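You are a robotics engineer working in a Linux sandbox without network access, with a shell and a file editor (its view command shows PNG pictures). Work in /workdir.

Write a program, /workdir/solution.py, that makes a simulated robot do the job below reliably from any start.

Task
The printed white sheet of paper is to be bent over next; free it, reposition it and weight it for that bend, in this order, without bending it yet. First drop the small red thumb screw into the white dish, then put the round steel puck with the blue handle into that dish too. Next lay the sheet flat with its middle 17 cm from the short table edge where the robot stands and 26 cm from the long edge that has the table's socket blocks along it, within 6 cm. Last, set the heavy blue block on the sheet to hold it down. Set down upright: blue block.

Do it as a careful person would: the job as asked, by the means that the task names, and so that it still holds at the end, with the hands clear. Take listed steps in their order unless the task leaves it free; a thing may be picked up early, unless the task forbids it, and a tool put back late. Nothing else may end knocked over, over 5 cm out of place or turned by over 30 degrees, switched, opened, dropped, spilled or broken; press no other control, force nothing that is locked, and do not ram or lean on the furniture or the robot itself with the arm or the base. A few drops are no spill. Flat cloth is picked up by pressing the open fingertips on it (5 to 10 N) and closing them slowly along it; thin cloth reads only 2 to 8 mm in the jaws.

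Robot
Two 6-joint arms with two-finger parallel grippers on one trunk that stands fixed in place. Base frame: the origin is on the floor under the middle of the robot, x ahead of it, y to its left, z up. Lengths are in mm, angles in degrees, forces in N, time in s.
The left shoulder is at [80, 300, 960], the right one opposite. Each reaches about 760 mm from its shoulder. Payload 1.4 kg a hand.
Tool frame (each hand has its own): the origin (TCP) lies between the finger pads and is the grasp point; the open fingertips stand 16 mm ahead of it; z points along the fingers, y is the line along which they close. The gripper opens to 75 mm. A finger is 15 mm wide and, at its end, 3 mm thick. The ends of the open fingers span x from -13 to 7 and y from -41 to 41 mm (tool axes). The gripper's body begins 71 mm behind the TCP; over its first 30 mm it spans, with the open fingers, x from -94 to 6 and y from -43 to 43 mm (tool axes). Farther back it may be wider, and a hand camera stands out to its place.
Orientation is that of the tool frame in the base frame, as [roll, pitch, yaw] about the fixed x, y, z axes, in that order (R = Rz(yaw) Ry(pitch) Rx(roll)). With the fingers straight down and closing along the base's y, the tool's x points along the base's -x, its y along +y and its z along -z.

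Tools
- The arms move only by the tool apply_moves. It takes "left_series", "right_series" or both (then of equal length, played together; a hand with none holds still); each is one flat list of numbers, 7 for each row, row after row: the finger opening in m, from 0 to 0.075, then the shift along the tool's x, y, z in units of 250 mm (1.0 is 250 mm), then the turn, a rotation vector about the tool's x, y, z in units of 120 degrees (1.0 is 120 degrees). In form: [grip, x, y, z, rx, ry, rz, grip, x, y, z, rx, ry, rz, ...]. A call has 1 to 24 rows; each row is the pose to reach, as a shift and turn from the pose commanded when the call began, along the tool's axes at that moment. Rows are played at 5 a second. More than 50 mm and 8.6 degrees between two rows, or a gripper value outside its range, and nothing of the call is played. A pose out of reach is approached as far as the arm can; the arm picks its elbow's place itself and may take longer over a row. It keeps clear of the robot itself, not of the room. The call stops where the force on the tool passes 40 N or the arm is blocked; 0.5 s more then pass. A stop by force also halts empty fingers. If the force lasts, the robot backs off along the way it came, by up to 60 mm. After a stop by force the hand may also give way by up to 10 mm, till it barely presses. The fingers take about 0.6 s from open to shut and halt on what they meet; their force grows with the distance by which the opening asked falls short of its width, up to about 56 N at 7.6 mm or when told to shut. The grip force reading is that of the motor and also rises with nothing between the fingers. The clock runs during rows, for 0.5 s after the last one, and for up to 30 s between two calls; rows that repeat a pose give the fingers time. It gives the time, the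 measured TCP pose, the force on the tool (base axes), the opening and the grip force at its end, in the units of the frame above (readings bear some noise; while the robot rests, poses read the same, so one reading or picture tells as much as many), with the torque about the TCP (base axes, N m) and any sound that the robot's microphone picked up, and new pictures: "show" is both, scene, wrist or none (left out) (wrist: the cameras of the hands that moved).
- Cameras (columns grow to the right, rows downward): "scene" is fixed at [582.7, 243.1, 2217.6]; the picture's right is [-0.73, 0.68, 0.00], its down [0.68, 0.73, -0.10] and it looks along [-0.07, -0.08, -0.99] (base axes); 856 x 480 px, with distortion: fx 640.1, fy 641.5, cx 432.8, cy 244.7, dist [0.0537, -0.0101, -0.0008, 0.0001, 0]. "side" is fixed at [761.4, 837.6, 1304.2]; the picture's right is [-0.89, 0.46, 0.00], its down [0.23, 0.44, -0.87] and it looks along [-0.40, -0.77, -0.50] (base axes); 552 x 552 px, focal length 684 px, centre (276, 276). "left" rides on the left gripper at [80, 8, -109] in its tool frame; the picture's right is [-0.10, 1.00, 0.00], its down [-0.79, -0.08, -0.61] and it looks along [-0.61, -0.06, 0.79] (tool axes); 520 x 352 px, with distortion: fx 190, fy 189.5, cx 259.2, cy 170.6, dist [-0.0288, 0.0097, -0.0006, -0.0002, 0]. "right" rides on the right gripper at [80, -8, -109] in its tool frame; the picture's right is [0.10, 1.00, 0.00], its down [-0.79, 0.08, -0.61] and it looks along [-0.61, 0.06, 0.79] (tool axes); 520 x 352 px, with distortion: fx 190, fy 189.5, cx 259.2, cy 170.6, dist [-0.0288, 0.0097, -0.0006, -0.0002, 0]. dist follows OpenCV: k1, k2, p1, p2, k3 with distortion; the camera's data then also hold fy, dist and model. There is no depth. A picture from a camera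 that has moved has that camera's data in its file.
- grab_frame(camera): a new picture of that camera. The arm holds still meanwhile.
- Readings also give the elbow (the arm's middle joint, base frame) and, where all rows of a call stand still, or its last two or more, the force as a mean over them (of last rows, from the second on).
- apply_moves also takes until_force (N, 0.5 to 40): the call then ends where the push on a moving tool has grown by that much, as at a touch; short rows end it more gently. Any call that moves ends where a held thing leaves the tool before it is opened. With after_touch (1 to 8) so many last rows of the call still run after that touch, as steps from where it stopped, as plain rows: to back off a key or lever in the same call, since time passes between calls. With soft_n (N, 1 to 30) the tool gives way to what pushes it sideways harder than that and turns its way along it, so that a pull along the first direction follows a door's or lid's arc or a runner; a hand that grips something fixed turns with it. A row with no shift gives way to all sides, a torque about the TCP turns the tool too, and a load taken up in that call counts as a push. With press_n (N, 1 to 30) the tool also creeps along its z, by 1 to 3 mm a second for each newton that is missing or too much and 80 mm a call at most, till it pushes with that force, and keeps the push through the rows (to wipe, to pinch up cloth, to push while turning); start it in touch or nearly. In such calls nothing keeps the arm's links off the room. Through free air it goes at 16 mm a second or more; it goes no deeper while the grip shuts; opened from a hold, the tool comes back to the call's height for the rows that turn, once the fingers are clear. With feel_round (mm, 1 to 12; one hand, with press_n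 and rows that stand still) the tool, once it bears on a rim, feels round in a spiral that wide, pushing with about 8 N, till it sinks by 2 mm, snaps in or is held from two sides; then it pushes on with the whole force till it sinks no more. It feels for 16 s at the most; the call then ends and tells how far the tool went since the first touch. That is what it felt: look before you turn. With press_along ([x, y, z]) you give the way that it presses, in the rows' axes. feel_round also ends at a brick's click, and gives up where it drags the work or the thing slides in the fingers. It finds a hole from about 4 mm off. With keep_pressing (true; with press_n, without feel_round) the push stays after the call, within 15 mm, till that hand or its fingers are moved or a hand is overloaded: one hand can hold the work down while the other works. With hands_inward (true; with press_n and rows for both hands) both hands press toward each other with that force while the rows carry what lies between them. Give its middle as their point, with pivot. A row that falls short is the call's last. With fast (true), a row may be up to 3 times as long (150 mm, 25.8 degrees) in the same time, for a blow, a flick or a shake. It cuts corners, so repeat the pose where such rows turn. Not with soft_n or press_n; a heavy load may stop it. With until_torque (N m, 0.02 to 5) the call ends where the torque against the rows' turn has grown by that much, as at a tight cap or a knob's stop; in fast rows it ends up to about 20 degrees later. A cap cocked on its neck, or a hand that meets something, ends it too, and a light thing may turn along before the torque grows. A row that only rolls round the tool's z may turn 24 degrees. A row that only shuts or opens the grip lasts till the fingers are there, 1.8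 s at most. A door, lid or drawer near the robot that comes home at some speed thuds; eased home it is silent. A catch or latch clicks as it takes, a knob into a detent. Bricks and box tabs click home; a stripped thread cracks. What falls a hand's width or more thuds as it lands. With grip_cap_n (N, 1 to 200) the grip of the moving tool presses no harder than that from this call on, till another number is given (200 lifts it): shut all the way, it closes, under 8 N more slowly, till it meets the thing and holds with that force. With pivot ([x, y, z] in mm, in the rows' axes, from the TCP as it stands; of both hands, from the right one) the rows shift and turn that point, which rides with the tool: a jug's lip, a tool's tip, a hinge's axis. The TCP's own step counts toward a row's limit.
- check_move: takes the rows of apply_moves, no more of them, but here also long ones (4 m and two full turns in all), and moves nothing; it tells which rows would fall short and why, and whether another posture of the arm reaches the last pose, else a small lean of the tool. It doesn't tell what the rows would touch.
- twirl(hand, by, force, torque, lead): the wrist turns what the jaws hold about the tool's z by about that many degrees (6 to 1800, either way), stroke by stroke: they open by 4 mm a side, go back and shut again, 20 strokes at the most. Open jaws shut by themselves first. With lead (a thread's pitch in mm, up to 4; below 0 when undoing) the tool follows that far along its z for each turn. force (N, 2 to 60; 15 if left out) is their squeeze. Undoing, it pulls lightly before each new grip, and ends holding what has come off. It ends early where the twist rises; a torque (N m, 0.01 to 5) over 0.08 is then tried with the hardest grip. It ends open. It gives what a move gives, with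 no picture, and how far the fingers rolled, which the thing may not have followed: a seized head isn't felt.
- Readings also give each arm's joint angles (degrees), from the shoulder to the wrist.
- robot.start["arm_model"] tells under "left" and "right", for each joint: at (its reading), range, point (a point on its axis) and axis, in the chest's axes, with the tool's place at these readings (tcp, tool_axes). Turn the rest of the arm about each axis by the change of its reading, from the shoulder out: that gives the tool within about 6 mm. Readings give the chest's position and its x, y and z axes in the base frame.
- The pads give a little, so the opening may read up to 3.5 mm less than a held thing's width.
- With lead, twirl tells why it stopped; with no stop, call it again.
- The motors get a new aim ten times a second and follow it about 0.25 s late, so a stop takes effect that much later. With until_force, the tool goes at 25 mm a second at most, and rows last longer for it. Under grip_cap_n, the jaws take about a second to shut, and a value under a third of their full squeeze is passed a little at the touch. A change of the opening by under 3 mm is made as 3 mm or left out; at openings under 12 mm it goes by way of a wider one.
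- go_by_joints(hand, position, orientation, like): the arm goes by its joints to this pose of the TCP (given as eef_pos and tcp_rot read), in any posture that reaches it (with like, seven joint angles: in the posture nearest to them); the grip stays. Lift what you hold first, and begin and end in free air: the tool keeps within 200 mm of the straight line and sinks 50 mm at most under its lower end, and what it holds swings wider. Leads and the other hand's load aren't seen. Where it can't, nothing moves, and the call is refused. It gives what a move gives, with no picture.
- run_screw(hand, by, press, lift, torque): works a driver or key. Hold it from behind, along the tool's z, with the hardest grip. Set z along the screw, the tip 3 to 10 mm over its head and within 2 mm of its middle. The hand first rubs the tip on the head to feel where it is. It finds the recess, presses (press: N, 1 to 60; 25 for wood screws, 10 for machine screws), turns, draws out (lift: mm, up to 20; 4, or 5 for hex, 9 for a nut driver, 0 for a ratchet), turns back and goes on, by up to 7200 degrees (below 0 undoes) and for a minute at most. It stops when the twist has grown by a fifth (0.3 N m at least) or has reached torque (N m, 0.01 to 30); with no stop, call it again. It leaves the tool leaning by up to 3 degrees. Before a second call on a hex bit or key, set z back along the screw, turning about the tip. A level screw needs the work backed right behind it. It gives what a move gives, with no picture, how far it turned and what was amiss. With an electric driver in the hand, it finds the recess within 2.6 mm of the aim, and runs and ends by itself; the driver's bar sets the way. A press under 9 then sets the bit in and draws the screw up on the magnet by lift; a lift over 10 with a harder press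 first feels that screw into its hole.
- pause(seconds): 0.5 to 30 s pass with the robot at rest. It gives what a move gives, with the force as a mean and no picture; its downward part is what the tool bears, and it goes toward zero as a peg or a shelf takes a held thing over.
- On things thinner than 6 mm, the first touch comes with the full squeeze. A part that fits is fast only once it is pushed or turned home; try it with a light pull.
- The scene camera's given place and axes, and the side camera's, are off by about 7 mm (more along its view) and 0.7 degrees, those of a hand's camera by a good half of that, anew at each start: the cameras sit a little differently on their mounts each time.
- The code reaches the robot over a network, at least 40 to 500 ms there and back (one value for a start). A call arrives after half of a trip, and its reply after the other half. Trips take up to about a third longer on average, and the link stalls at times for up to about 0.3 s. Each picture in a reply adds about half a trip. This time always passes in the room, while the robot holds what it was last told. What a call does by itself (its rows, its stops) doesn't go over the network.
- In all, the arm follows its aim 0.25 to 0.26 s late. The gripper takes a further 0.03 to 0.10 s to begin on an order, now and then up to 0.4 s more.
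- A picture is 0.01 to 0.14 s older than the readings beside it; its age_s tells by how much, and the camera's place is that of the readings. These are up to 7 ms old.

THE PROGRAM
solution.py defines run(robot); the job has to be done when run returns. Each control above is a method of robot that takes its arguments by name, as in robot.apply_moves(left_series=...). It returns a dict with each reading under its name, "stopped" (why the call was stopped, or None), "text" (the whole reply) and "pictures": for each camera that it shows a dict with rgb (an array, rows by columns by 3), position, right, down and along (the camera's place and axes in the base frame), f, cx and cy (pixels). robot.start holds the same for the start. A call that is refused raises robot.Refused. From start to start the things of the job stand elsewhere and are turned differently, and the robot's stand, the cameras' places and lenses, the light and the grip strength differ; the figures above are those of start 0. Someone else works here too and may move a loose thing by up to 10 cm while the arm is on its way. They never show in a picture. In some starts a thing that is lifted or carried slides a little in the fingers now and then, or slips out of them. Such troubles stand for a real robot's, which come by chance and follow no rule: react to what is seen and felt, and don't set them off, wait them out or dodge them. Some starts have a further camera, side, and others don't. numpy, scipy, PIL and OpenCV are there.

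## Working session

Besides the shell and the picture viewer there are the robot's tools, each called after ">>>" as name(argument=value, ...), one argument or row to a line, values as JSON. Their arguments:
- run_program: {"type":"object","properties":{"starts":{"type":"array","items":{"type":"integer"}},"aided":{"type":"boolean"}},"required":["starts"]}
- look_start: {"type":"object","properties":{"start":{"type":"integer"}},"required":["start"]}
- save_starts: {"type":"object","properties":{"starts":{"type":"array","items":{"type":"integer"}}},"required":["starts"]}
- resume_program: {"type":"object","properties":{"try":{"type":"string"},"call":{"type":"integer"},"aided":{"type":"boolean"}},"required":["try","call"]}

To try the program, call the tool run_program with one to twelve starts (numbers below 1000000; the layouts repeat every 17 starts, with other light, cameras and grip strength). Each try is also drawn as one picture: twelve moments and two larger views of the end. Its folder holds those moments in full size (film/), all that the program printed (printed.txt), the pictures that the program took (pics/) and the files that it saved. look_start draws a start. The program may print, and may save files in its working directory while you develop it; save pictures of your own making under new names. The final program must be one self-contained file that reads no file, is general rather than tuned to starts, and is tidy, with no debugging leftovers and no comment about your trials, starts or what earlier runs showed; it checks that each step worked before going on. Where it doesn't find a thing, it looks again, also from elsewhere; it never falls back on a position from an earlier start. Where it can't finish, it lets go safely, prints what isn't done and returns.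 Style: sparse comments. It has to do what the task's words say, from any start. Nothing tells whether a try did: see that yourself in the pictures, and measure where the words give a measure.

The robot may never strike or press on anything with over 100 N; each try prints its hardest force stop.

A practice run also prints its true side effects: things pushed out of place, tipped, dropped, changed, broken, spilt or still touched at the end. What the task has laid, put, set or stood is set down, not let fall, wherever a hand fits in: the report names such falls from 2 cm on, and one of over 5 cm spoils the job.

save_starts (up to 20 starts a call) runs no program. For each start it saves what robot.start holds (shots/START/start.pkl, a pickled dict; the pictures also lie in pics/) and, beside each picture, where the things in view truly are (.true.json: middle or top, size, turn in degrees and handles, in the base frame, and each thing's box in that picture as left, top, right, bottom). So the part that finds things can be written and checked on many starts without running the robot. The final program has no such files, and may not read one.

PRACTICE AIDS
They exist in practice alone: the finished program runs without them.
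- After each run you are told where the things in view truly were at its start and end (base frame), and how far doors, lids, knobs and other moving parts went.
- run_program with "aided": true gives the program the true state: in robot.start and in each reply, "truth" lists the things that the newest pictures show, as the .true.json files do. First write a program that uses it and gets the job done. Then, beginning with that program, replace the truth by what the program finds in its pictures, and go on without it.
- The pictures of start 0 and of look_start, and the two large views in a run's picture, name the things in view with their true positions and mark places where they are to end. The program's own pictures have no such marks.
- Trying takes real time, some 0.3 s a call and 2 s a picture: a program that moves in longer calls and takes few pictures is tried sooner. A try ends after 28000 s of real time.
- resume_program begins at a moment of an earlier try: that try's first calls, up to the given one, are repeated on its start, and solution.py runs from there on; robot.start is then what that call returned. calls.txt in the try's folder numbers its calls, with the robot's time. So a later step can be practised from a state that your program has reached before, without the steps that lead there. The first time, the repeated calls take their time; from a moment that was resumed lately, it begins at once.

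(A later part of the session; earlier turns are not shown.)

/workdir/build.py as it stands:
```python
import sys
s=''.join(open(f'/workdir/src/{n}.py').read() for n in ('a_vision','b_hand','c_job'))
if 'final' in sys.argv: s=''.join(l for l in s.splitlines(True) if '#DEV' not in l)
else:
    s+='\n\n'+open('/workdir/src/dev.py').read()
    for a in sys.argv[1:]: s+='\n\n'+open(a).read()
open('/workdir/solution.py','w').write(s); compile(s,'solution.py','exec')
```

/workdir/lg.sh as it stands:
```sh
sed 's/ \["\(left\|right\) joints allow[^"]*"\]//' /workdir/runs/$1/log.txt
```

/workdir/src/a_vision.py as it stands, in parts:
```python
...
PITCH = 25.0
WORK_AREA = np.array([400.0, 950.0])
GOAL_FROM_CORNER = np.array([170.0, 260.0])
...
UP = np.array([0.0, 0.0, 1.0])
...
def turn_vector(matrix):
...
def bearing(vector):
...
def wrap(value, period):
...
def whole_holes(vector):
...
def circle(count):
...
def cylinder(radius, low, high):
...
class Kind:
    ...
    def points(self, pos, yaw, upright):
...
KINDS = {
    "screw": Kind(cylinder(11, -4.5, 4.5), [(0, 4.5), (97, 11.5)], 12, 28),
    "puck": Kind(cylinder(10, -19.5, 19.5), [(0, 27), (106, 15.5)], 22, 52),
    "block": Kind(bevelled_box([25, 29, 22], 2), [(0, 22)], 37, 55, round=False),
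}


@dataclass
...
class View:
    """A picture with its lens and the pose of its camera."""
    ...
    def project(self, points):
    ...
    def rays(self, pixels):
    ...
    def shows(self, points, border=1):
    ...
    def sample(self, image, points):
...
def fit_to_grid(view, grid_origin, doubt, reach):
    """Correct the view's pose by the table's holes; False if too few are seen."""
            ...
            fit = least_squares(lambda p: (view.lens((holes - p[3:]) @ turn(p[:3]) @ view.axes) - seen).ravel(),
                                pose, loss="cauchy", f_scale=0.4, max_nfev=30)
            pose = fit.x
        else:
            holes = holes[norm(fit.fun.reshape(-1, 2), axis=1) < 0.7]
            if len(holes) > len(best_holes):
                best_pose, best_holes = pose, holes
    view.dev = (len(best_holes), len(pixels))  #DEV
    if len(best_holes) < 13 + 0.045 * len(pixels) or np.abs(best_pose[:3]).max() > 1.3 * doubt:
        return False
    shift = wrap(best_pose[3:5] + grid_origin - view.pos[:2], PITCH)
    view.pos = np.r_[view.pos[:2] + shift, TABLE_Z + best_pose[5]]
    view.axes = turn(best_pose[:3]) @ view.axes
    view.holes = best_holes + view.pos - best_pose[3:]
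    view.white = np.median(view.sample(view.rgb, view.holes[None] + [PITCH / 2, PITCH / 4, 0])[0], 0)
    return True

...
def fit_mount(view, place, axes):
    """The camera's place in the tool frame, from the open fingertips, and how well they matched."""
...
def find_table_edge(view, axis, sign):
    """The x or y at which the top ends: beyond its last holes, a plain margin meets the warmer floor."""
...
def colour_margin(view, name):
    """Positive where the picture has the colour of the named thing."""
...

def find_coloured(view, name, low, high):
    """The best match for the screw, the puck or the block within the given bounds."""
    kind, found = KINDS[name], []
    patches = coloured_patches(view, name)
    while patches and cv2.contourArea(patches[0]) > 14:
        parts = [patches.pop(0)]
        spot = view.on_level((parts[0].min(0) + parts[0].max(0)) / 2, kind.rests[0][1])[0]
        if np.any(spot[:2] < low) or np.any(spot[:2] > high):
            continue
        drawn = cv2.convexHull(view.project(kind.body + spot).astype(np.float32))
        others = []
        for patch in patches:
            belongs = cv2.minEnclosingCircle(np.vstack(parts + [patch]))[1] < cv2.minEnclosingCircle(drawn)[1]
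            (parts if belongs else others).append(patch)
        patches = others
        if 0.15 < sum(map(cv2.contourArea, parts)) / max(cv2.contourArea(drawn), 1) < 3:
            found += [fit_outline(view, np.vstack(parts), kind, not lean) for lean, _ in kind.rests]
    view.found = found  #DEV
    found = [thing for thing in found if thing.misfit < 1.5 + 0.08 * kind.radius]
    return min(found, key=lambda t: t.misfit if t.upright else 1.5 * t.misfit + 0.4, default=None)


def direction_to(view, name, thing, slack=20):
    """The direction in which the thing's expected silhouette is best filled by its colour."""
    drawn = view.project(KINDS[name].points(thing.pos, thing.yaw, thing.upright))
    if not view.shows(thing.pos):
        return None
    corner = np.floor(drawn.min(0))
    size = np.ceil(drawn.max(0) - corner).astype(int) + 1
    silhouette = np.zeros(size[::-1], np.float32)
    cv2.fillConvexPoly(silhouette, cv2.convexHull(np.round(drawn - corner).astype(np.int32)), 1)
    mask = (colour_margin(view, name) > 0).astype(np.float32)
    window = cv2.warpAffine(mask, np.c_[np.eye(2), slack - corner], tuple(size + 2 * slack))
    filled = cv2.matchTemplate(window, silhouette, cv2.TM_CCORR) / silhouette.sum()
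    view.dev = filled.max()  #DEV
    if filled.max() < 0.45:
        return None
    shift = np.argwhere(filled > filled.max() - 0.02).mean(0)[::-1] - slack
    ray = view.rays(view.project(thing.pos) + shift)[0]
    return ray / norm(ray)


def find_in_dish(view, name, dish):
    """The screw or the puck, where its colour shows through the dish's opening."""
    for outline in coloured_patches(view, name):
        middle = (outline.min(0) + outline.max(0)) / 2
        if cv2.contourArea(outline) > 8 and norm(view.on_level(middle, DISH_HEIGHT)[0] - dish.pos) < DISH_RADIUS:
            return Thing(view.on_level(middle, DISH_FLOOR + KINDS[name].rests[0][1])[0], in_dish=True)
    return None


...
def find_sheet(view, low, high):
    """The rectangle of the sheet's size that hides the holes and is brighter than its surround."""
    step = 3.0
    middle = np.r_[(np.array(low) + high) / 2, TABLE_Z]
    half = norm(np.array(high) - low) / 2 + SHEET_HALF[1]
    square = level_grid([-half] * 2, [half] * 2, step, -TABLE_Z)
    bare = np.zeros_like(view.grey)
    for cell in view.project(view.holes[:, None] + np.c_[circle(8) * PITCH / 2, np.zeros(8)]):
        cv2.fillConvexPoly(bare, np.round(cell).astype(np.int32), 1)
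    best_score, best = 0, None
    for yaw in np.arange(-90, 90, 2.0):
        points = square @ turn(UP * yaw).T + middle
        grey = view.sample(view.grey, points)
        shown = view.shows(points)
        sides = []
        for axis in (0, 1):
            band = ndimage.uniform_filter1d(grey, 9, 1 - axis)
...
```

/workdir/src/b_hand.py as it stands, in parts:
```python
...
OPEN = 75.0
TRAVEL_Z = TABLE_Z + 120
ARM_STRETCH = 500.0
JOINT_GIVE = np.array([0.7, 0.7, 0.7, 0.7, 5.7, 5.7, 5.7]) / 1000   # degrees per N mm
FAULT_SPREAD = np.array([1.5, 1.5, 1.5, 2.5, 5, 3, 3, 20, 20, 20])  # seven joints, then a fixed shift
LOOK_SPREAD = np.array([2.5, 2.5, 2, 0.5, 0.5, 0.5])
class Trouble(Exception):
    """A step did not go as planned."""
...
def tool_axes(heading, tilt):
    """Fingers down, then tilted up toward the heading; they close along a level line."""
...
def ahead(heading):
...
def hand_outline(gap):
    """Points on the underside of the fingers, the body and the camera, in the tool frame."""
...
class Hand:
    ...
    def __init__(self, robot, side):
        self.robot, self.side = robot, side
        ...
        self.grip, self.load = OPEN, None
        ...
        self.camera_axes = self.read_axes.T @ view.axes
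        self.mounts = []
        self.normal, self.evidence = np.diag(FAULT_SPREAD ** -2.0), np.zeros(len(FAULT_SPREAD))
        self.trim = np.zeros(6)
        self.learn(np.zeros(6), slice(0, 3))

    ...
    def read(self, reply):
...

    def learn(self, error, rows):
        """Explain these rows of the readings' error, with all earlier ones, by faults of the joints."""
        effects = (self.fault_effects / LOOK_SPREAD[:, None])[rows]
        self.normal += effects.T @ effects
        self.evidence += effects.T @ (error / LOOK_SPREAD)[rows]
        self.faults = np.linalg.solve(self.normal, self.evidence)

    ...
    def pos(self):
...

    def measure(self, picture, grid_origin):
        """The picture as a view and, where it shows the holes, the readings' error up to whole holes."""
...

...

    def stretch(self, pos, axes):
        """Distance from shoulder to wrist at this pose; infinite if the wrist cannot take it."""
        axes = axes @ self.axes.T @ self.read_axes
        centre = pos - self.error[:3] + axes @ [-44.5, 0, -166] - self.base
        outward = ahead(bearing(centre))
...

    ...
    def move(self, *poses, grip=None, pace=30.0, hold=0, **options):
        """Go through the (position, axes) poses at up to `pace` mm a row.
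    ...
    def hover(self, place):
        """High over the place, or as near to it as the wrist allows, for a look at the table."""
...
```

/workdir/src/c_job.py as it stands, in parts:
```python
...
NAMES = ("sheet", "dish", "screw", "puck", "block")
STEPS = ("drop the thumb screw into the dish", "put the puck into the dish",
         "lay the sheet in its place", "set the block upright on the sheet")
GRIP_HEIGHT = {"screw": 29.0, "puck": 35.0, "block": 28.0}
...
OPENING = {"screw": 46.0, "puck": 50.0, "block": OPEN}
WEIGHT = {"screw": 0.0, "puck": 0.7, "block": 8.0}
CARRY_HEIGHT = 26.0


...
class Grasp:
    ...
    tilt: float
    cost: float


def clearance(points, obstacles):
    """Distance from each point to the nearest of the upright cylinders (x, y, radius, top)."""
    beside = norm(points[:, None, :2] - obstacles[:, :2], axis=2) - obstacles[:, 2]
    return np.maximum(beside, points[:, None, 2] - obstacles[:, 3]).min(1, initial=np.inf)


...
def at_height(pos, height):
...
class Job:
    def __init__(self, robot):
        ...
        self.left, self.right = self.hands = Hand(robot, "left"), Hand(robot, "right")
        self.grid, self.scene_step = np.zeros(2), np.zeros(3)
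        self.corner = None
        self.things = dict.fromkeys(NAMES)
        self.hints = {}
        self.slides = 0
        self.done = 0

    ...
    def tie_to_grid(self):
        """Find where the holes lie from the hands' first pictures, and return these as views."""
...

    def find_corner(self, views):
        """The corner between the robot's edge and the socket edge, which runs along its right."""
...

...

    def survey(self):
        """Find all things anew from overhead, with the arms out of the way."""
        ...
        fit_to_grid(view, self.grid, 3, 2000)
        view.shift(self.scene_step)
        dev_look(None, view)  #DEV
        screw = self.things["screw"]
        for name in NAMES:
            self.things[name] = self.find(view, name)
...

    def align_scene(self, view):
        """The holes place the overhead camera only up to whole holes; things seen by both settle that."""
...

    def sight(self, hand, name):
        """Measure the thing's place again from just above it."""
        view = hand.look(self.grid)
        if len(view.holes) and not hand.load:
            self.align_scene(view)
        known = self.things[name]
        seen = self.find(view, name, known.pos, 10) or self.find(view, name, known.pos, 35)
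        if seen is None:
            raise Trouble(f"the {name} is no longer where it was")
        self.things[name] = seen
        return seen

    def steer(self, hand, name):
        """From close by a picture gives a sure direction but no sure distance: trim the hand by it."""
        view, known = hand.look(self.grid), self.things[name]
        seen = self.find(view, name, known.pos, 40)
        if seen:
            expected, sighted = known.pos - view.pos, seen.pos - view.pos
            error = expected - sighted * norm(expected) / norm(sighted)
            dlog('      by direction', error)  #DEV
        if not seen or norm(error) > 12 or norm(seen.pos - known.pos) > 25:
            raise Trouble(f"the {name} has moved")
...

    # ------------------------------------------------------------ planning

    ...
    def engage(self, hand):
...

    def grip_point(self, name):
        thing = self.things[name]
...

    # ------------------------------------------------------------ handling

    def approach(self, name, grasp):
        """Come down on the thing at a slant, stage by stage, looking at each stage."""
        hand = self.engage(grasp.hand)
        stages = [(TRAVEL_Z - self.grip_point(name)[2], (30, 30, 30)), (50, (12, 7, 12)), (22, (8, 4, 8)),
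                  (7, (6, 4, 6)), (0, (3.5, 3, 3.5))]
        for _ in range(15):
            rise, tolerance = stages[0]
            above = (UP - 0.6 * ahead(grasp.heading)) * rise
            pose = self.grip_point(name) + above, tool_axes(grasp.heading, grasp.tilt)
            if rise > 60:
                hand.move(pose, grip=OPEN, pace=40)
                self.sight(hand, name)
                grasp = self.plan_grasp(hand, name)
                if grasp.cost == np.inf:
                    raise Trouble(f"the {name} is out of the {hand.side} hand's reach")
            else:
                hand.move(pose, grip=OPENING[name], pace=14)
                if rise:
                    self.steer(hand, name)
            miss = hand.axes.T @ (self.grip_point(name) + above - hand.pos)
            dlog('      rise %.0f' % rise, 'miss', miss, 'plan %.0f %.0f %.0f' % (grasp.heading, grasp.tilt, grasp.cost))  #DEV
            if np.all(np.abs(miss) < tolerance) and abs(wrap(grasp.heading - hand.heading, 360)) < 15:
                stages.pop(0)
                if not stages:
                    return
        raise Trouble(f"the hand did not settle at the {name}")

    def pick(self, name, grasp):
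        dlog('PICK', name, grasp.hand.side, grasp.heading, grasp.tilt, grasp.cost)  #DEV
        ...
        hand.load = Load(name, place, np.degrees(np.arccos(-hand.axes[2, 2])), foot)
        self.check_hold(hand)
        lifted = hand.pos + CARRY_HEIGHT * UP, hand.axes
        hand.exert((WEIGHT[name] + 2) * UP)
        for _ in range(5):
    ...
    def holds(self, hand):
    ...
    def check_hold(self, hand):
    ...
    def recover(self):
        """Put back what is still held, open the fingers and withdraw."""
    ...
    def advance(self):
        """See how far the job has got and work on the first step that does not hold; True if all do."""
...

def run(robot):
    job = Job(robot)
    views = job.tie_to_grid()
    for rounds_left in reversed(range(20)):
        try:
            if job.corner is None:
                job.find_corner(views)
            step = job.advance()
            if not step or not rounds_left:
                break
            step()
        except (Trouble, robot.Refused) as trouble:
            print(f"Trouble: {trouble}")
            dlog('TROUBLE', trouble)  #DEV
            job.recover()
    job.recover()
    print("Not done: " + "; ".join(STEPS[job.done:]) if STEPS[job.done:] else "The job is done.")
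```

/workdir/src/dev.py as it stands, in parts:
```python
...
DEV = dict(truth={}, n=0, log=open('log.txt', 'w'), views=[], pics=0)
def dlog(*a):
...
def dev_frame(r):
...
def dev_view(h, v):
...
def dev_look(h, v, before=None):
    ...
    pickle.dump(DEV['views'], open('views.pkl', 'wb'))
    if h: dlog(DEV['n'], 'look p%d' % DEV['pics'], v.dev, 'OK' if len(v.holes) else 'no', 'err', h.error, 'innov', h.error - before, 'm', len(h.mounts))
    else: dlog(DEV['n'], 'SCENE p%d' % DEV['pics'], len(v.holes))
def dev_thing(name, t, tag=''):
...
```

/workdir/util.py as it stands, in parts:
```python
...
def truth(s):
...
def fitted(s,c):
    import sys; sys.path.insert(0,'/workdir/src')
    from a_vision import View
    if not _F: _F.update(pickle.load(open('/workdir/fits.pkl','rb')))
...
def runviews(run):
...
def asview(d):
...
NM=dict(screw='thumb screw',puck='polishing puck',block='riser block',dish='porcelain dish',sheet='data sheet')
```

```bash
cd /workdir && ./lg.sh 008_start5 | sed -n '44,66p;124,187p' | grep -v "by dir"
```

```text
   screw [596.1 94.8 804.5] mis 0.2 err [0.1 0.8] z [800. 828.] tilt 0
   rise 7 miss [2.2 -1. -1.1] plan -21 34 3
18 l t28 dp [1.3 -1.5 -7.3] pos [594.7 96.4 830.] lag [-1.1 -0.5 6.1] 0.5 tilt 34.2 Fz 1.5 g 46.0 el 63
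   rise 0 miss [-0.8 -0.8 1.7] plan -21 34 3
19 l t31 dp [0. 0. 0.] pos [597.6 95.1 828.8] lag [2.9 -1.3 -1.2] 0.9 tilt 34.7 Fz 1.7 g 4.6 el 62
20 l t32 dp [7.9 -3. 12.2] pos [601.1 94.4 832.3] lag [-1.4 0.9 -10.] 0.7 tilt 35.5 Fz -1.4 g 4.6 el 62
21 l t34 dp [-3.6 0.8 22.5] pos [595.9 95.4 844.5] lag [-3. 1.2 -20.2] 1.3 tilt 34.1 Fz -2.8 g 4.6 el 60
22 l t35 dp [1.6 -0.2 10.4] pos [598.7 94.7 856.1] lag [-1.8 0.7 -19.1] 1.3 tilt 34.7 Fz -1.5 g 4.6 el 58
23 l t39 dp [-105.5 165.4 47.8] pos [495.2 259.4 911.8] lag [0.4 -1.5 -10.8] 0.7 tilt 35.4 Fz -1.0 g 4.6 el 104
24 look p9 (52, 148) OK err [-3.6 -1.8 5.6 -0.4 -1.9 0.1] innov [-0.7 -1.6 2.2 -0.7 -0.4 -0.7] m 2
   [14.1 0.] dish NONE [493.0, 258.0, 826.0]
   [72.1 -0.] dish [492.5 257.4 851.] err [-0.5 -0.6] z [800. 852.] tilt 0
25 l t40 dp [14.5 -2. -23.1] pos [506.6 257.9 896.3] lag [-2.1 0.4 -5.2] 0.3 tilt 35.1 Fz 0.4 g 4.6 el 102
26 l t42 dp [2.4 -2.1 -29.5] pos [513. 257.1 871.8] lag [2. 1.7 -0.3] 0.6 tilt 35.5 Fz 2.8 g 4.6 el 104
27 l t44 dp [-4.1 -1.3 -27.] pos [509.7 255.8 845.6] lag [2.6 1.8 0.6] 0.8 tilt 34.9 Fz 2.3 g 4.6 el 106
28 l t44 dp [0. 0. -5.] pos [509.1 255.8 840.] lag [2. 1.8 -0.] 0.7 tilt 34.8 Fz 1.9 g 4.6 el 107
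29 l t46 dp [0.3 0. -5.] pos [511.4 255.6 837.6] lag [4. 1.5 2.6] 0.9 tilt 35.1 Fz 4.5 g 4.6 el 107
30 l t46 dp [-0.8 0.1 -5.] pos [513.3 255.6 836.6] lag [6.8 1.4 6.5] 1.6 tilt 35.6 Fz 4.7 g 4.6 el 107
31 l t47 dp [-1.8 0.1 -5.] pos [513.5 255.6 836.1] lag [8.7 1.2 11.] 2.4 tilt 35.7 Fz 5.9 g 4.6 el 107
32 l t49 dp [8.8 1.2 11.] pos [516.2 257.3 836.6] lag [2.8 1.7 0.4] 0.8 tilt 36.4 Fz 3.0 g 4.6 el 107
   AT RELEASE screw [515.5 257.5 807.7] err [-3.5 -0.5] z [807. 836.] tilt 2
34 l t51 dp [0. 0. 0.] pos [515.5 256.2 835.2] lag [2.1 0.6 -1.] 0.8 tilt 36.5 Fz 2.2 g 20.6 el 107
PICK puck left -32.43379346346277 36 3.3
66 l t105 dp [226. -544.8 -25.6] pos [507.1 17.5 926.] lag [1.5 2.8 12.5] 0.7 tilt 36.2 Fz 0.5 g 74.6 el 72
67 look p18 (77, 171) OK err [-4. -1.3 4.1 -0.8 -1.5 0.3] innov [-1.5 1.5 -0.5 0.3 0. 0.2] m 2
   puck [519. -10. 824.5] mis 0.6 err [3. -4.] z [800. 850.] tilt 0
   block NONE [713.0, 319.0, 827.0]
   puck NONE [516.0, -6.0, 825.0]
   puck [519. -10. 824.5] mis 0.6 err [3. -4.] z [800. 850.] tilt 0
   rise 85 miss [23. -16.9 -10.] plan -34 30 2
68 l t107 dp [-11.6 -12.1 -40.5] pos [496.7 5.7 885.5] lag [3.9 2. 13.7] 0.9 tilt 30.3 Fz 0.9 g 49.7 el 68
69 look p19 (53, 148) OK err [-3.2 -1. 3.7 -0.7 -1.5 0.5] innov [0.5 0.7 0.3 0.1 0. 0.2] m 2
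   puck [520.4 -10.4 824.5] mis 0.6 err [4.4 -4.4] z [800. 850.] tilt 0
   rise 50 miss [2. -0.9 -1.] plan -34 30 2
70 l t109 dp [11.6 -8.9 -28.1] pos [505.9 -1.5 853.7] lag [1.6 3.2 10.5] 0.4 tilt 29.3 Fz 0.0 g 49.7 el 65
71 look p20 (25, 120) OK err [-6.9 2.6 8.7 0.5 -2.2 0.5] innov [-3.2 3.8 5.8 1.2 -0.7 0.] m 2
   puck [526.1 -11.9 824.5] mis 1.0 err [10.1 -5.9] z [800. 850.] tilt 0
   rise 22 miss [-8.2 1.4 4.] plan -34 30 2
72 l t111 dp [8.3 -4. 0.6] pos [509.2 -6.3 858.6] lag [2.6 -0.4 11.9] 0.5 tilt 30.2 Fz -0.1 g 49.7 el 61
73 look p21 (26, 120) OK err [-4.2 -4. 3. -0.7 -1.4 -0.1] innov [5.7 -5.6 -2.9 -1.1 0.7 -0.6] m 2
   puck [520.7 -10.3 824.5] mis 0.5 err [4.7 -4.3] z [800. 850.] tilt 0
   rise 22 miss [7.9 4.4 -7.1] plan -34 30 2
74 l t112 dp [-6. 9.6 2.] pos [504.8 -2.6 843.8] lag [-0.7 -0.5 -1.1] 1.0 tilt 28.8 Fz 0.7 g 49.7 el 66
75 look p22 (22, 107) OK err [-4.5 -2. 3. -0.5 -0.9 -0.1] innov [0.5 2.2 0.9 0.1 0.5 0.] m 2
   puck [522.6 -9.7 824.5] mis 1.3 err [6.6 -3.7] z [800. 850.] tilt 0
   rise 22 miss [-10.2 2. -9.9] plan -34 30 2
76 l t114 dp [4.7 -0.7 13.5] pos [507.9 -1.8 855.4] lag [-0.8 0.2 -2.9] 1.4 tilt 29.6 Fz -0.8 g 49.7 el 65
77 look p23 (27, 119) OK err [-4.7 -2.8 2.9 -0.5 -1. 0.1] innov [1.7 0.7 0.9 0. -0.1 0.1] m 2
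   puck [521.4 -10.5 824.5] mis 0.5 err [5.4 -4.5] z [800. 850.] tilt 0
   rise 22 miss [-1.1 -1.1 -1.4] plan -34 30 2
78 l t116 dp [7. -6.1 -13.3] pos [516.7 -7.6 856.3] lag [0.4 0.3 11.2] 0.4 tilt 31.2 Fz -0.7 g 49.7 el 64
79 look p24 (27, 125) OK err [-3. -3.4 2.9 -0.7 -1.2 -0.6] innov [2.8 -0.1 0.8 -0.2 -0.2 -0.6] m 2
   puck [521.9 -11.2 824.5] mis 0.6 err [5.9 -5.2] z [800. 850.] tilt 0
   rise 7 miss [9.1 -1.5 10.5] plan -34 30 2
80 l t117 dp [-2.8 0.1 -13.7] pos [518.1 -7.7 844.3] lag [2.9 0.3 13.6] 0.5 tilt 30.6 Fz 0.4 g 49.7 el 63
81 look p25 (22, 112) OK err [-1.8 -2.1 2.7 -0.8 -1.4 -0.4] innov [2.4 1.4 1.3 -0.1 -0.1 0.2] m 2
   puck [521.8 -10.9 824.5] mis 0.4 err [5.8 -4.9] z [800. 850.] tilt 0
   rise 7 miss [3.5 -2.9 0.7] plan -34 30 2
82 l t118 dp [-0.3 -3.3 -9.5] pos [519.5 -8. 833.5] lag [3.4 2.2 12.1] 0.5 tilt 29.9 Fz -0.5 g 49.7 el 62
   rise 0 miss [-1.4 -1.9 -1.] plan -34 30 2
83 l t121 dp [0. 0. 0.] pos [520.7 -9.1 834.4] lag [1.2 -1.1 0.9] 0.6 tilt 30.1 Fz 0.3 g 21.0 el 62
84 l t122 dp [8.3 -5.5 14.5] pos [524. -11.8 836.4] lag [-3.8 1.7 -11.7] 1.3 tilt 31.0 Fz -1.5 g 21.0 el 61
85 l t124 dp [-3.3 2.7 24.] pos [520.1 -9. 850.2] lag [-4.6 1.9 -21.6] 2.0 tilt 29.4 Fz -3.7 g 21.0 el 58
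86 l t125 dp [0.6 -0.1 10.2] pos [521.4 -9.8 861.4] lag [-3.8 1.2 -20.7] 2.0 tilt 30.1 Fz -2.7 g 21.0 el 58
87 l t129 dp [-20.9 270.8 48.] pos [502.5 259.4 918.9] lag [-3.1 -3.3 -11.] 1.5 tilt 30.7 Fz -1.1 g 21.0 el 94
88 look p26 (70, 139) OK err [-2.6 -2.1 4.2 -0.2 -2. 0.2] innov [-1. -2.5 3. -0.2 -0.4 0.6] m 2
   [21.1 0.] dish NONE [501.0, 258.0, 826.0]
   [42.6 29.5] dish [499.2 257.1 851.] err [-1.8 -0.9] z [800. 852.] tilt 0
89 l t131 dp [-15. -0.6 -25.5] pos [484.8 257.4 896.6] lag [-4.6 -2.3 -10.7] 1.5 tilt 30.0 Fz -1.4 g 21.0 el 101
90 l t132 dp [1.6 -1.1 -18.2] pos [488.8 256.8 888.1] lag [-2.1 -1.9 -1.2] 0.4 tilt 31.6 Fz 2.2 g 21.0 el 103
91 l t134 dp [-2.3 -0.4 -31.7] pos [486.7 256.6 855.8] lag [-1.7 -1.6 -1.8] 0.2 tilt 30.3 Fz 1.3 g 21.0 el 106
92 l t135 dp [0. 0. -5.] pos [487.8 256.5 851.6] lag [-0.6 -1.7 -1.] 0.4 tilt 30.6 Fz 1.1 g 21.0 el 106
93 l t136 dp [-0.5 0.1 -5.] pos [487.7 256.9 848.4] lag [-0.1 -1.4 0.8] 0.5 tilt 30.4 Fz 2.5 g 21.0 el 106
94 l t137 dp [-0.5 -0.2 -5.] pos [490.2 256.2 848.] lag [2.9 -1.9 5.3] 1.4 tilt 31.2 Fz 4.7 g 21.0 el 107
95 l t138 dp [-1.8 0.2 -5.] pos [490.7 256.3 847.7] lag [5.2 -2. 10.] 2.2 tilt 31.1 Fz 4.5 g 21.0 el 106
96 l t139 dp [5.2 -2. 10.] pos [492.2 255.5 848.1] lag [1.5 -0.8 0.3] 0.3 tilt 31.4 Fz 2.1 g 21.0 el 106
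   AT RELEASE puck [492.1 255.5 813.7] err [2.1 -3.5] z [813. 864.] tilt 1
98 l t141 dp [0. 0. 0.] pos [492.3 255. 848.1] lag [1.6 -1.3 0.3] 0.4 tilt 31.5 Fz 1.0 g 37.0 el 106
99 l t144 dp [-10.4 1.1 72.1] pos [479. 256.5 908.3] lag [-1.7 -0.9 -11.1] 0.9 tilt 30.2 Fz -2.9 g 37.0 el 101
```

```bash
cd /workdir && cat > ed.py <<'E'
class F:
    def __init__(s,n): s.p=f'/workdir/src/{n}.py'; s.s=open(s.p).read()
    def rep(s,a,b):
        assert s.s.count(a)==1,(a,s.s.count(a)); s.s=s.s.replace(a,b); s.save()
    def between(s,a,b,new):
        i=s.s.index(a); j=s.s.index(b,i) if b else len(s.s); s.s=s.s[:i]+new+s.s[j:]; s.save()
    def save(s): open(s.p,'w').write(s.s)
A,B,C,D=F('a_vision'),F('b_hand'),F('c_job'),F('dev')
E
python3 - <<'E'
from ed import *
A.rep("13 + 0.045 * len(pixels)","20 + 0.04 * len(pixels)")
A.rep("[(0, 27), (106, 15.5)]","[(0, 28.5), (106, 15.5)]")
A.rep("WORK_AREA = np.array([400.0, 950.0])","WORK_DEPTH = 400.0")
A.rep('''round=False),
}
''','''round=False),
}
BLOCK_DISC = cylinder(20, 22, 33)
''')
A.between("def direction_to","def find_in_dish",'''def fill_hull(image, pixels, value):
    cv2.fillConvexPoly(image, cv2.convexHull(np.round(pixels).astype(np.int32)), value)


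def direction_to(view, name, thing, slack=20):
    """The direction in which the thing's expected silhouette is best filled by its colour."""
    if not view.shows(thing.pos):
        return None
    drawn = view.project(KINDS[name].points(thing.pos, thing.yaw, thing.upright))
    corner = np.floor(drawn.min(0))
    size = np.ceil(drawn.max(0) - corner).astype(int) + 1
    silhouette = np.zeros(size[::-1], np.float32)
    fill_hull(silhouette, drawn - corner, 1)
    if name == "block":
        fill_hull(silhouette, view.project(BLOCK_DISC + thing.pos) - corner, 0)
    mask = (colour_margin(view, name) > 0).astype(np.float32)
    window = cv2.warpAffine(mask, np.c_[np.eye(2), slack - corner], tuple(size + 2 * slack))
    filled = cv2.matchTemplate(window, silhouette, cv2.TM_CCORR) / silhouette.sum()
    view.dev = filled.max()  #DEV
    if filled.max() < 0.45:
        return None
    shift = np.argwhere(filled > filled.max() - 0.02).mean(0)[::-1] - slack
    ray = view.rays(view.project(thing.pos) + shift)[0]
    return ray / norm(ray)


def disc_on_top(view, block):
    spots = np.c_[circle(12) * 9, np.full(12, BLOCK_DISC[:, 2].max())] + block.pos
    return np.mean(view.sample(colour_margin(view, "block"), spots[None]) > 0) < 0.6


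''')
A.rep("cv2.fillConvexPoly(bare, np.round(cell).astype(np.int32), 1)","fill_hull(bare, cell, 1)")
A.rep('''def find_coloured(view, name, low, high):
    """The best match for the screw, the puck or the block within the given bounds."""''','''def find_coloured(view, name, low, high, known=None):
    """The best match for the screw, the puck or the block within the bounds; in doubt it stands as known."""''')
A.rep('''    return min(found, key=lambda t: t.misfit if t.upright else 1.5 * t.misfit + 0.4, default=None)''','''    factor, handicap = (1.2, 0.3) if known is None else (1.15 if known.upright else 0.67, 0)
    return min(found, key=lambda t: t.misfit if t.upright else factor * t.misfit + handicap, default=None)''')

B.rep("np.array([1.5, 1.5, 1.5, 2.5, 5, 3, 3, 20, 20, 20])  #","np.array([1, 1, 1, 1.5, 5, 3, 3, 20, 20, 20])        #")
B.rep("self.learn(np.zeros(6), slice(0, 3))","self.learn(np.zeros(6), slice(0, 3), 2)")
B.rep("def learn(self, error, rows):","def learn(self, error, rows, weight):")
B.rep("self.normal += effects.T @ effects","self.normal += weight * effects.T @ effects")
B.rep("self.evidence += effects.T @","self.evidence += weight * effects.T @")
B.rep("        self.mounts = []\n","        self.mounts, self.white = [], view.white\n")
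B.between("    def measure(","    def stretch(",'''    def snap(self, picture=None):
        """A picture from the hand's camera, placed where the hand is thought to be."""
        if picture is None:
            reply = self.robot.grab_frame(camera=self.side)
            picture = reply["pictures"][self.side]
            dev_frame(reply)  #DEV
        view = View(picture)
        if self.gap > OPEN - 1:
            mount, score = fit_mount(view, self.camera_place, self.camera_axes)
            if score > 0.8:
                self.mounts.append(mount)
        view.pos, view.axes, view.white = self.pos + self.axes @ self.mount, self.axes @ self.camera_axes, self.white
        dev_view(self, view)  #DEV
        return view

    def measure(self, view, grid_origin):
        """The error of the readings, up to whole holes; None if the view shows too few of them."""
        if not any(fit_to_grid(view, grid_origin, doubt, 450) for doubt in (4, 11)):
            return None
        axes, self.white = view.axes @ self.camera_axes.T, view.white
        return np.r_[view.pos - axes @ self.mount - self.read_pos, turn_vector(axes @ self.read_axes.T)]

    def look(self, grid_origin, picture=None):
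        """A picture whose holes correct the hand's pose."""
        view = self.snap(picture)
        error = self.measure(view, grid_origin)
        before = self.error  #DEV
        if error is not None:
            weight = min(len(view.holes) / 80, 1) ** 2 * (1 if self.mounts else 0.2)
            self.learn(error, slice(2, 6), weight)
            step = whole_holes(self.error - error)
            view.shift(step)
            error[:3] += step
            self.learn(error, slice(0, 2), weight)
            self.trim += error - self.error
        dev_look(self, view, before)  #DEV
        return view

''')
B.rep('''        axes = axes @ self.axes.T @ self.read_axes
        centre = pos - self.error[:3] +''','''        centre = pos - self.faults[-3:] +''')
B.rep("ARM_STRETCH = 500.0","ARM_STRETCH = 511.0")

C.rep('''    cost: float

''','''    cost: float

    @property
    def slant(self):
        """The way back from the grip point, for each mm of height."""
        return UP - max(0.5, self.tilt / 52) * ahead(self.heading)

''')
C.rep('''        self.grid, self.scene_step = np.zeros(2), np.zeros(3)
        self.corner = None
''','''        self.grid = np.zeros(2)
        self.edges = {}
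''')
C.rep("        self.slides = 0\n","        self.misses = dict.fromkeys(KINDS, 0)\n        self.slides = 0\n")
C.rep("CARRY_HEIGHT = 26.0\n","PADS_AHEAD = 7.0\nCARRY_HEIGHT = 26.0\nNEAR, RIGHT, LEFT = EDGES = (0, -1), (1, -1), (1, 1)   # axis and sign; the sockets run along the right\n")
C.between("    def find_corner(","    def survey(",'''    def find_edges(self, views):
        """Look at the table's edges till two views agree on each."""
        for reach, heading in ((400, 15), (400, 5), (340, 10), (340, 22), (430, -5)):
            for hand, own_edge in ((self.right, RIGHT), (self.left, LEFT)):
                if own_edge not in self.edges or NEAR not in self.edges:
                    hand.hover(hand.base + reach * ahead(heading * own_edge[1]))
                    views.append(hand.look(self.grid))
            for edge in EDGES:
                found = np.array([*filter(None, (find_table_edge(view, *edge) for view in views))])
                dlog('edge', edge, found)  #DEV
                if len(found) and np.sum(np.abs(found - np.median(found)) < 8) > 1:
                    self.edges[edge] = np.median(found)
            if len(self.edges) == len(EDGES):
                return
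        raise Trouble("the table's edges were not seen")

    @property
    def corner(self):
        return np.array([self.edges[NEAR], self.edges[RIGHT]])

    @property
    def goal(self):
        return at_height(self.corner + GOAL_FROM_CORNER, 0)

    def find(self, view, name, near=None, within=None):
        inset = {"sheet": 60, "dish": 25}.get(name, -5)
        low, high = self.corner + inset, np.array([self.edges[NEAR] + WORK_DEPTH, self.edges[LEFT]]) - inset
        if within:
            low, high = np.maximum(low, near[:2] - within), np.minimum(high, near[:2] + within)
        if name in KINDS:
            dish = name != "block" and self.things["dish"]
            thing = dish and find_in_dish(view, name, dish) or find_coloured(view, name, low, high, self.things[name])
        else:
            thing = (find_dish if name == "dish" else find_sheet)(view, low, high)
        dev_thing(name, thing, '' if name in KINDS else np.array(view.dev) * 100)  #DEV
        return thing

''')
C.rep('''        view.shift(self.scene_step)
        dev_look(None, view)  #DEV
        screw = self.things["screw"]
''','''        for (axis, sign), place in self.edges.items():
            seen = find_table_edge(view, axis, sign)
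            if seen and abs(place - seen) < 35:
                view.shift(whole_holes(np.eye(3)[axis] * (place - seen)))
        dev_look(None, view)  #DEV
        screw, self.things = self.things["screw"], dict.fromkeys(NAMES)
''')
C.between("    def align_scene(","    # ------------------------------------------------------------ planning",'''    def sight(self, hand, name):
        """Measure the thing's place again from above it."""
        view, known = hand.look(self.grid), self.things[name]
        seen = self.find(view, name, known.pos, 12) or self.find(view, name, known.pos, 40)
        if seen is None:
            raise Trouble(f"the {name} is no longer where it was")
        self.things[name] = seen
        return seen

    def steer(self, hand, name):
        """From close by a picture gives a sure direction but no sure distance: trim the hand by it."""
        view, thing = hand.snap(), self.things[name]
        dev_look(hand, view)  #DEV
        direction, expected = direction_to(view, name, thing), thing.pos - view.pos
        error = np.full(3, np.inf) if direction is None else expected - direction * norm(expected)
        dlog('      p%d steer' % DEV['pics'], error, 'fill %.2f' % (view.dev or 0), dev_true(name, thing))  #DEV
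        if norm(error) > 11:
            raise Trouble(f"the {name} has moved")
        hand.trim[:3] += error

''')
C.between("    def grip_point(","    # ------------------------------------------------------------ handling",'''    def grip_point(self, name, heading):
        """A thing that seemed upright but was missed may be lying, so every other try goes low."""
        thing = self.things[name]
        low = not thing.upright or name == "screw" and self.misses[name] % 2
        return at_height(thing.pos - PADS_AHEAD * ahead(heading), 21 if low else GRIP_HEIGHT[name])

    def plan_grasp(self, hand, name):
        """The hand's best way to take the thing; its cost is infinite if it is out of reach."""
        thing = self.things[name]
        outward = bearing(thing.pos - hand.base)
        if name == "block":
            choices = [(thing.yaw + 90 * k, 0 if k % 2 else 6) for k in range(4)]
        elif thing.upright:
            choices = [(outward + swing, 0) for swing in range(-50, 51, 10)]
        else:
            choices = [(thing.yaw + swing + flip, abs(swing)) for swing in (-20, -10, 0, 10, 20) for flip in (0, 180)]
        obstacles, grasps = self.obstacles(name), [Grasp(hand, 0, 0, np.inf)]
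        arrived = norm(hand.pos - thing.pos) < 180
        for (heading, cost), tilt in product(choices, range(0, 55, 2)):
            grasp = Grasp(hand, outward + wrap(heading - outward, 360), tilt, cost)
            point, axes = self.grip_point(name, heading), tool_axes(heading, tilt)
            stretch = hand.stretch(point, axes)
            if stretch > ARM_STRETCH:
                continue
            outline = hand_outline(OPENING[name]) @ axes.T + point
            way_in = np.vstack([outline + grasp.slant * rise for rise in (0, 15, 30, 45)])
            grasp.cost += 0.12 * abs(grasp.heading - outward) + 0.3 * abs(tilt - 25) + max(tilt - 42, 0)
            grasp.cost += 0.04 * max(stretch - ARM_STRETCH + 30, 0) ** 2
            grasp.cost += 0.3 * max(20 - clearance(way_in, obstacles).min(), 0) ** 2
            grasp.cost += 0.15 * abs(wrap(heading - hand.heading, 360)) * arrived
            grasps.append(grasp)
        return min(grasps, key=lambda grasp: grasp.cost)

''')
C.between("    def approach(","    def pick(",'''    def approach(self, name, grasp):
        """Come down on the thing at a slant, stage by stage, looking at each stage."""
        hand = self.engage(grasp.hand)
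        stages = [(92, (35, 35, 35)), (50, (12, 7, 12)), (22, (8, 4, 8)), (7, (6, 4, 6)), (0, (4, 3, 4))]
        for _ in range(14):
            if grasp.cost == np.inf:
                raise Trouble(f"the {name} is out of the {hand.side} hand's reach")
            rise, tolerance = stages[0]
            pose = self.grip_point(name, grasp.heading) + grasp.slant * rise, tool_axes(grasp.heading, grasp.tilt)
            if rise > 60:
                hand.move(pose, grip=OPEN, pace=40)
                self.sight(hand, name)
                grasp = self.plan_grasp(hand, name)
            else:
                hand.move(pose, grip=OPENING[name], pace=14)
                if rise:
                    self.steer(hand, name)
            miss = hand.axes.T @ (self.grip_point(name, grasp.heading) + grasp.slant * rise - hand.pos)
            dlog('      rise %.0f' % rise, 'miss', miss, 'plan %.0f %.0f %.0f' % (grasp.heading, grasp.tilt, grasp.cost))  #DEV
            if np.all(np.abs(miss) < tolerance) and abs(wrap(grasp.heading - hand.heading, 360)) < 15:
                stages.pop(0)
                if not stages:
                    return
        raise Trouble(f"the hand did not settle at the {name}")

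''')
C.rep('''foot)
        self.check_hold(hand)
        lifted''','''foot)
        self.misses[name] += not self.holds(hand)
        self.check_hold(hand)
        lifted''')
C.rep('''        if grasp.cost == np.inf:
            raise Trouble(f"the {name} is out of reach")
''','')
C.between("def run(robot):",None,'''def run(robot):
    job = Job(robot)
    views = job.tie_to_grid()
    failures = 0
    for rounds_left in reversed(range(22)):
        try:
            if len(job.edges) < len(EDGES):
                job.find_edges(views)
            step = job.advance()
            if not step or not rounds_left:
                break
            step()
            failures = 0
        except (Trouble, robot.Refused) as trouble:
            print(f"Trouble: {trouble}")
            dlog('TROUBLE', trouble)  #DEV
            job.recover()
            failures += 1
            if failures == 5:
                break
    job.recover()
    print("Not done: " + "; ".join(STEPS[job.done:]) if STEPS[job.done:] else "The job is done.")
''')
D.rep("    if h: dlog(DEV['n'], 'look","    if h and before is None: pass\n    elif h: dlog(DEV['n'], 'look")
D.s+='''def dev_true(name, t):
    T = DEV['truth'].get(NM[name])
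    return 'MOVED to %s' % T['centre'] if T and norm(t.pos[:2] - T['centre'][:2]) > 12 else ''
'''
D.save()
E
python3 build.py
cat > t13.py <<'E'
from util import *
import sys; sys.path.insert(0,'src')
from a_vision import *
np.set_printoptions(precision=2,suppress=True,linewidth=250)
R={}
for s in range(80):
    v=fitted(s,'scene'); T=truth(s)
    for n in KINDS:
        c=np.array(T[NM[n]]['centre'][:2]); t=find_coloured(v,n,c-60,c+60)
        if t is None: print(s,n,'none',[f.misfit for f in v.found]); continue
        e=wrap(t.pos[:2]-c,25); m=[f.misfit for f in v.found]
        R.setdefault(n,[]).append([*e,t.misfit,wrap(t.yaw-T[NM[n]]['yaw'],180) if n=='block' else m[0]-1.2*m[1], t.upright and (n!='block' or disc_on_top(v,t))])
for n,a in R.items(): print(n,len(a),*np.percentile(a,[0,5,50,95,100],axis=0),sep='\n  ')
for d in runviews('008_start4')[:32]:
    if d['side']=='scene':
        v=asview(d); c=np.array(d['truth'][NM['screw']]['centre'][:2]); find_coloured(v,'screw',c-60,c+60); print(np.array([f.misfit for f in v.found]))
E
python3 t13.py
```

```text
2 block none [np.float64(4.556726361649637)]
screw
  80
  [-1.   -0.52  0.11 -1.36  1.  ]
  [-0.84 -0.29  0.16 -1.3   1.  ]
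  [-0.35  0.26  0.24 -0.78  1.  ]
  [ 0.19  0.71  0.44 -0.19  1.  ]
  [0.31 0.89 0.53 0.01 1.  ]
puck
  80
  [-1.63 -1.76  0.13 -4.68  1.  ]
  [-1.07 -1.17  0.21 -4.34  1.  ]
  [ 0.25  0.22  0.37 -2.77  1.  ]
  [ 1.28  1.34  0.59 -1.2   1.  ]
  [ 1.78  1.57  0.77 -0.52  1.  ]
block
  79
  [ -2.14  -7.04   0.35 -89.43   1.  ]
  [-0.75 -1.23  0.46 -2.31  1.  ]
  [ 0.94  1.88  0.72 -0.25  1.  ]
  [2.68 3.33 1.37 1.82 1.  ]
  [ 4.17  6.84  1.64 89.18  1.  ]
[0.27 0.99]
[1.26 0.26]
[1.18 0.27]
[1.21 0.28]
[1.22 0.39]
[1.3  0.62]
```

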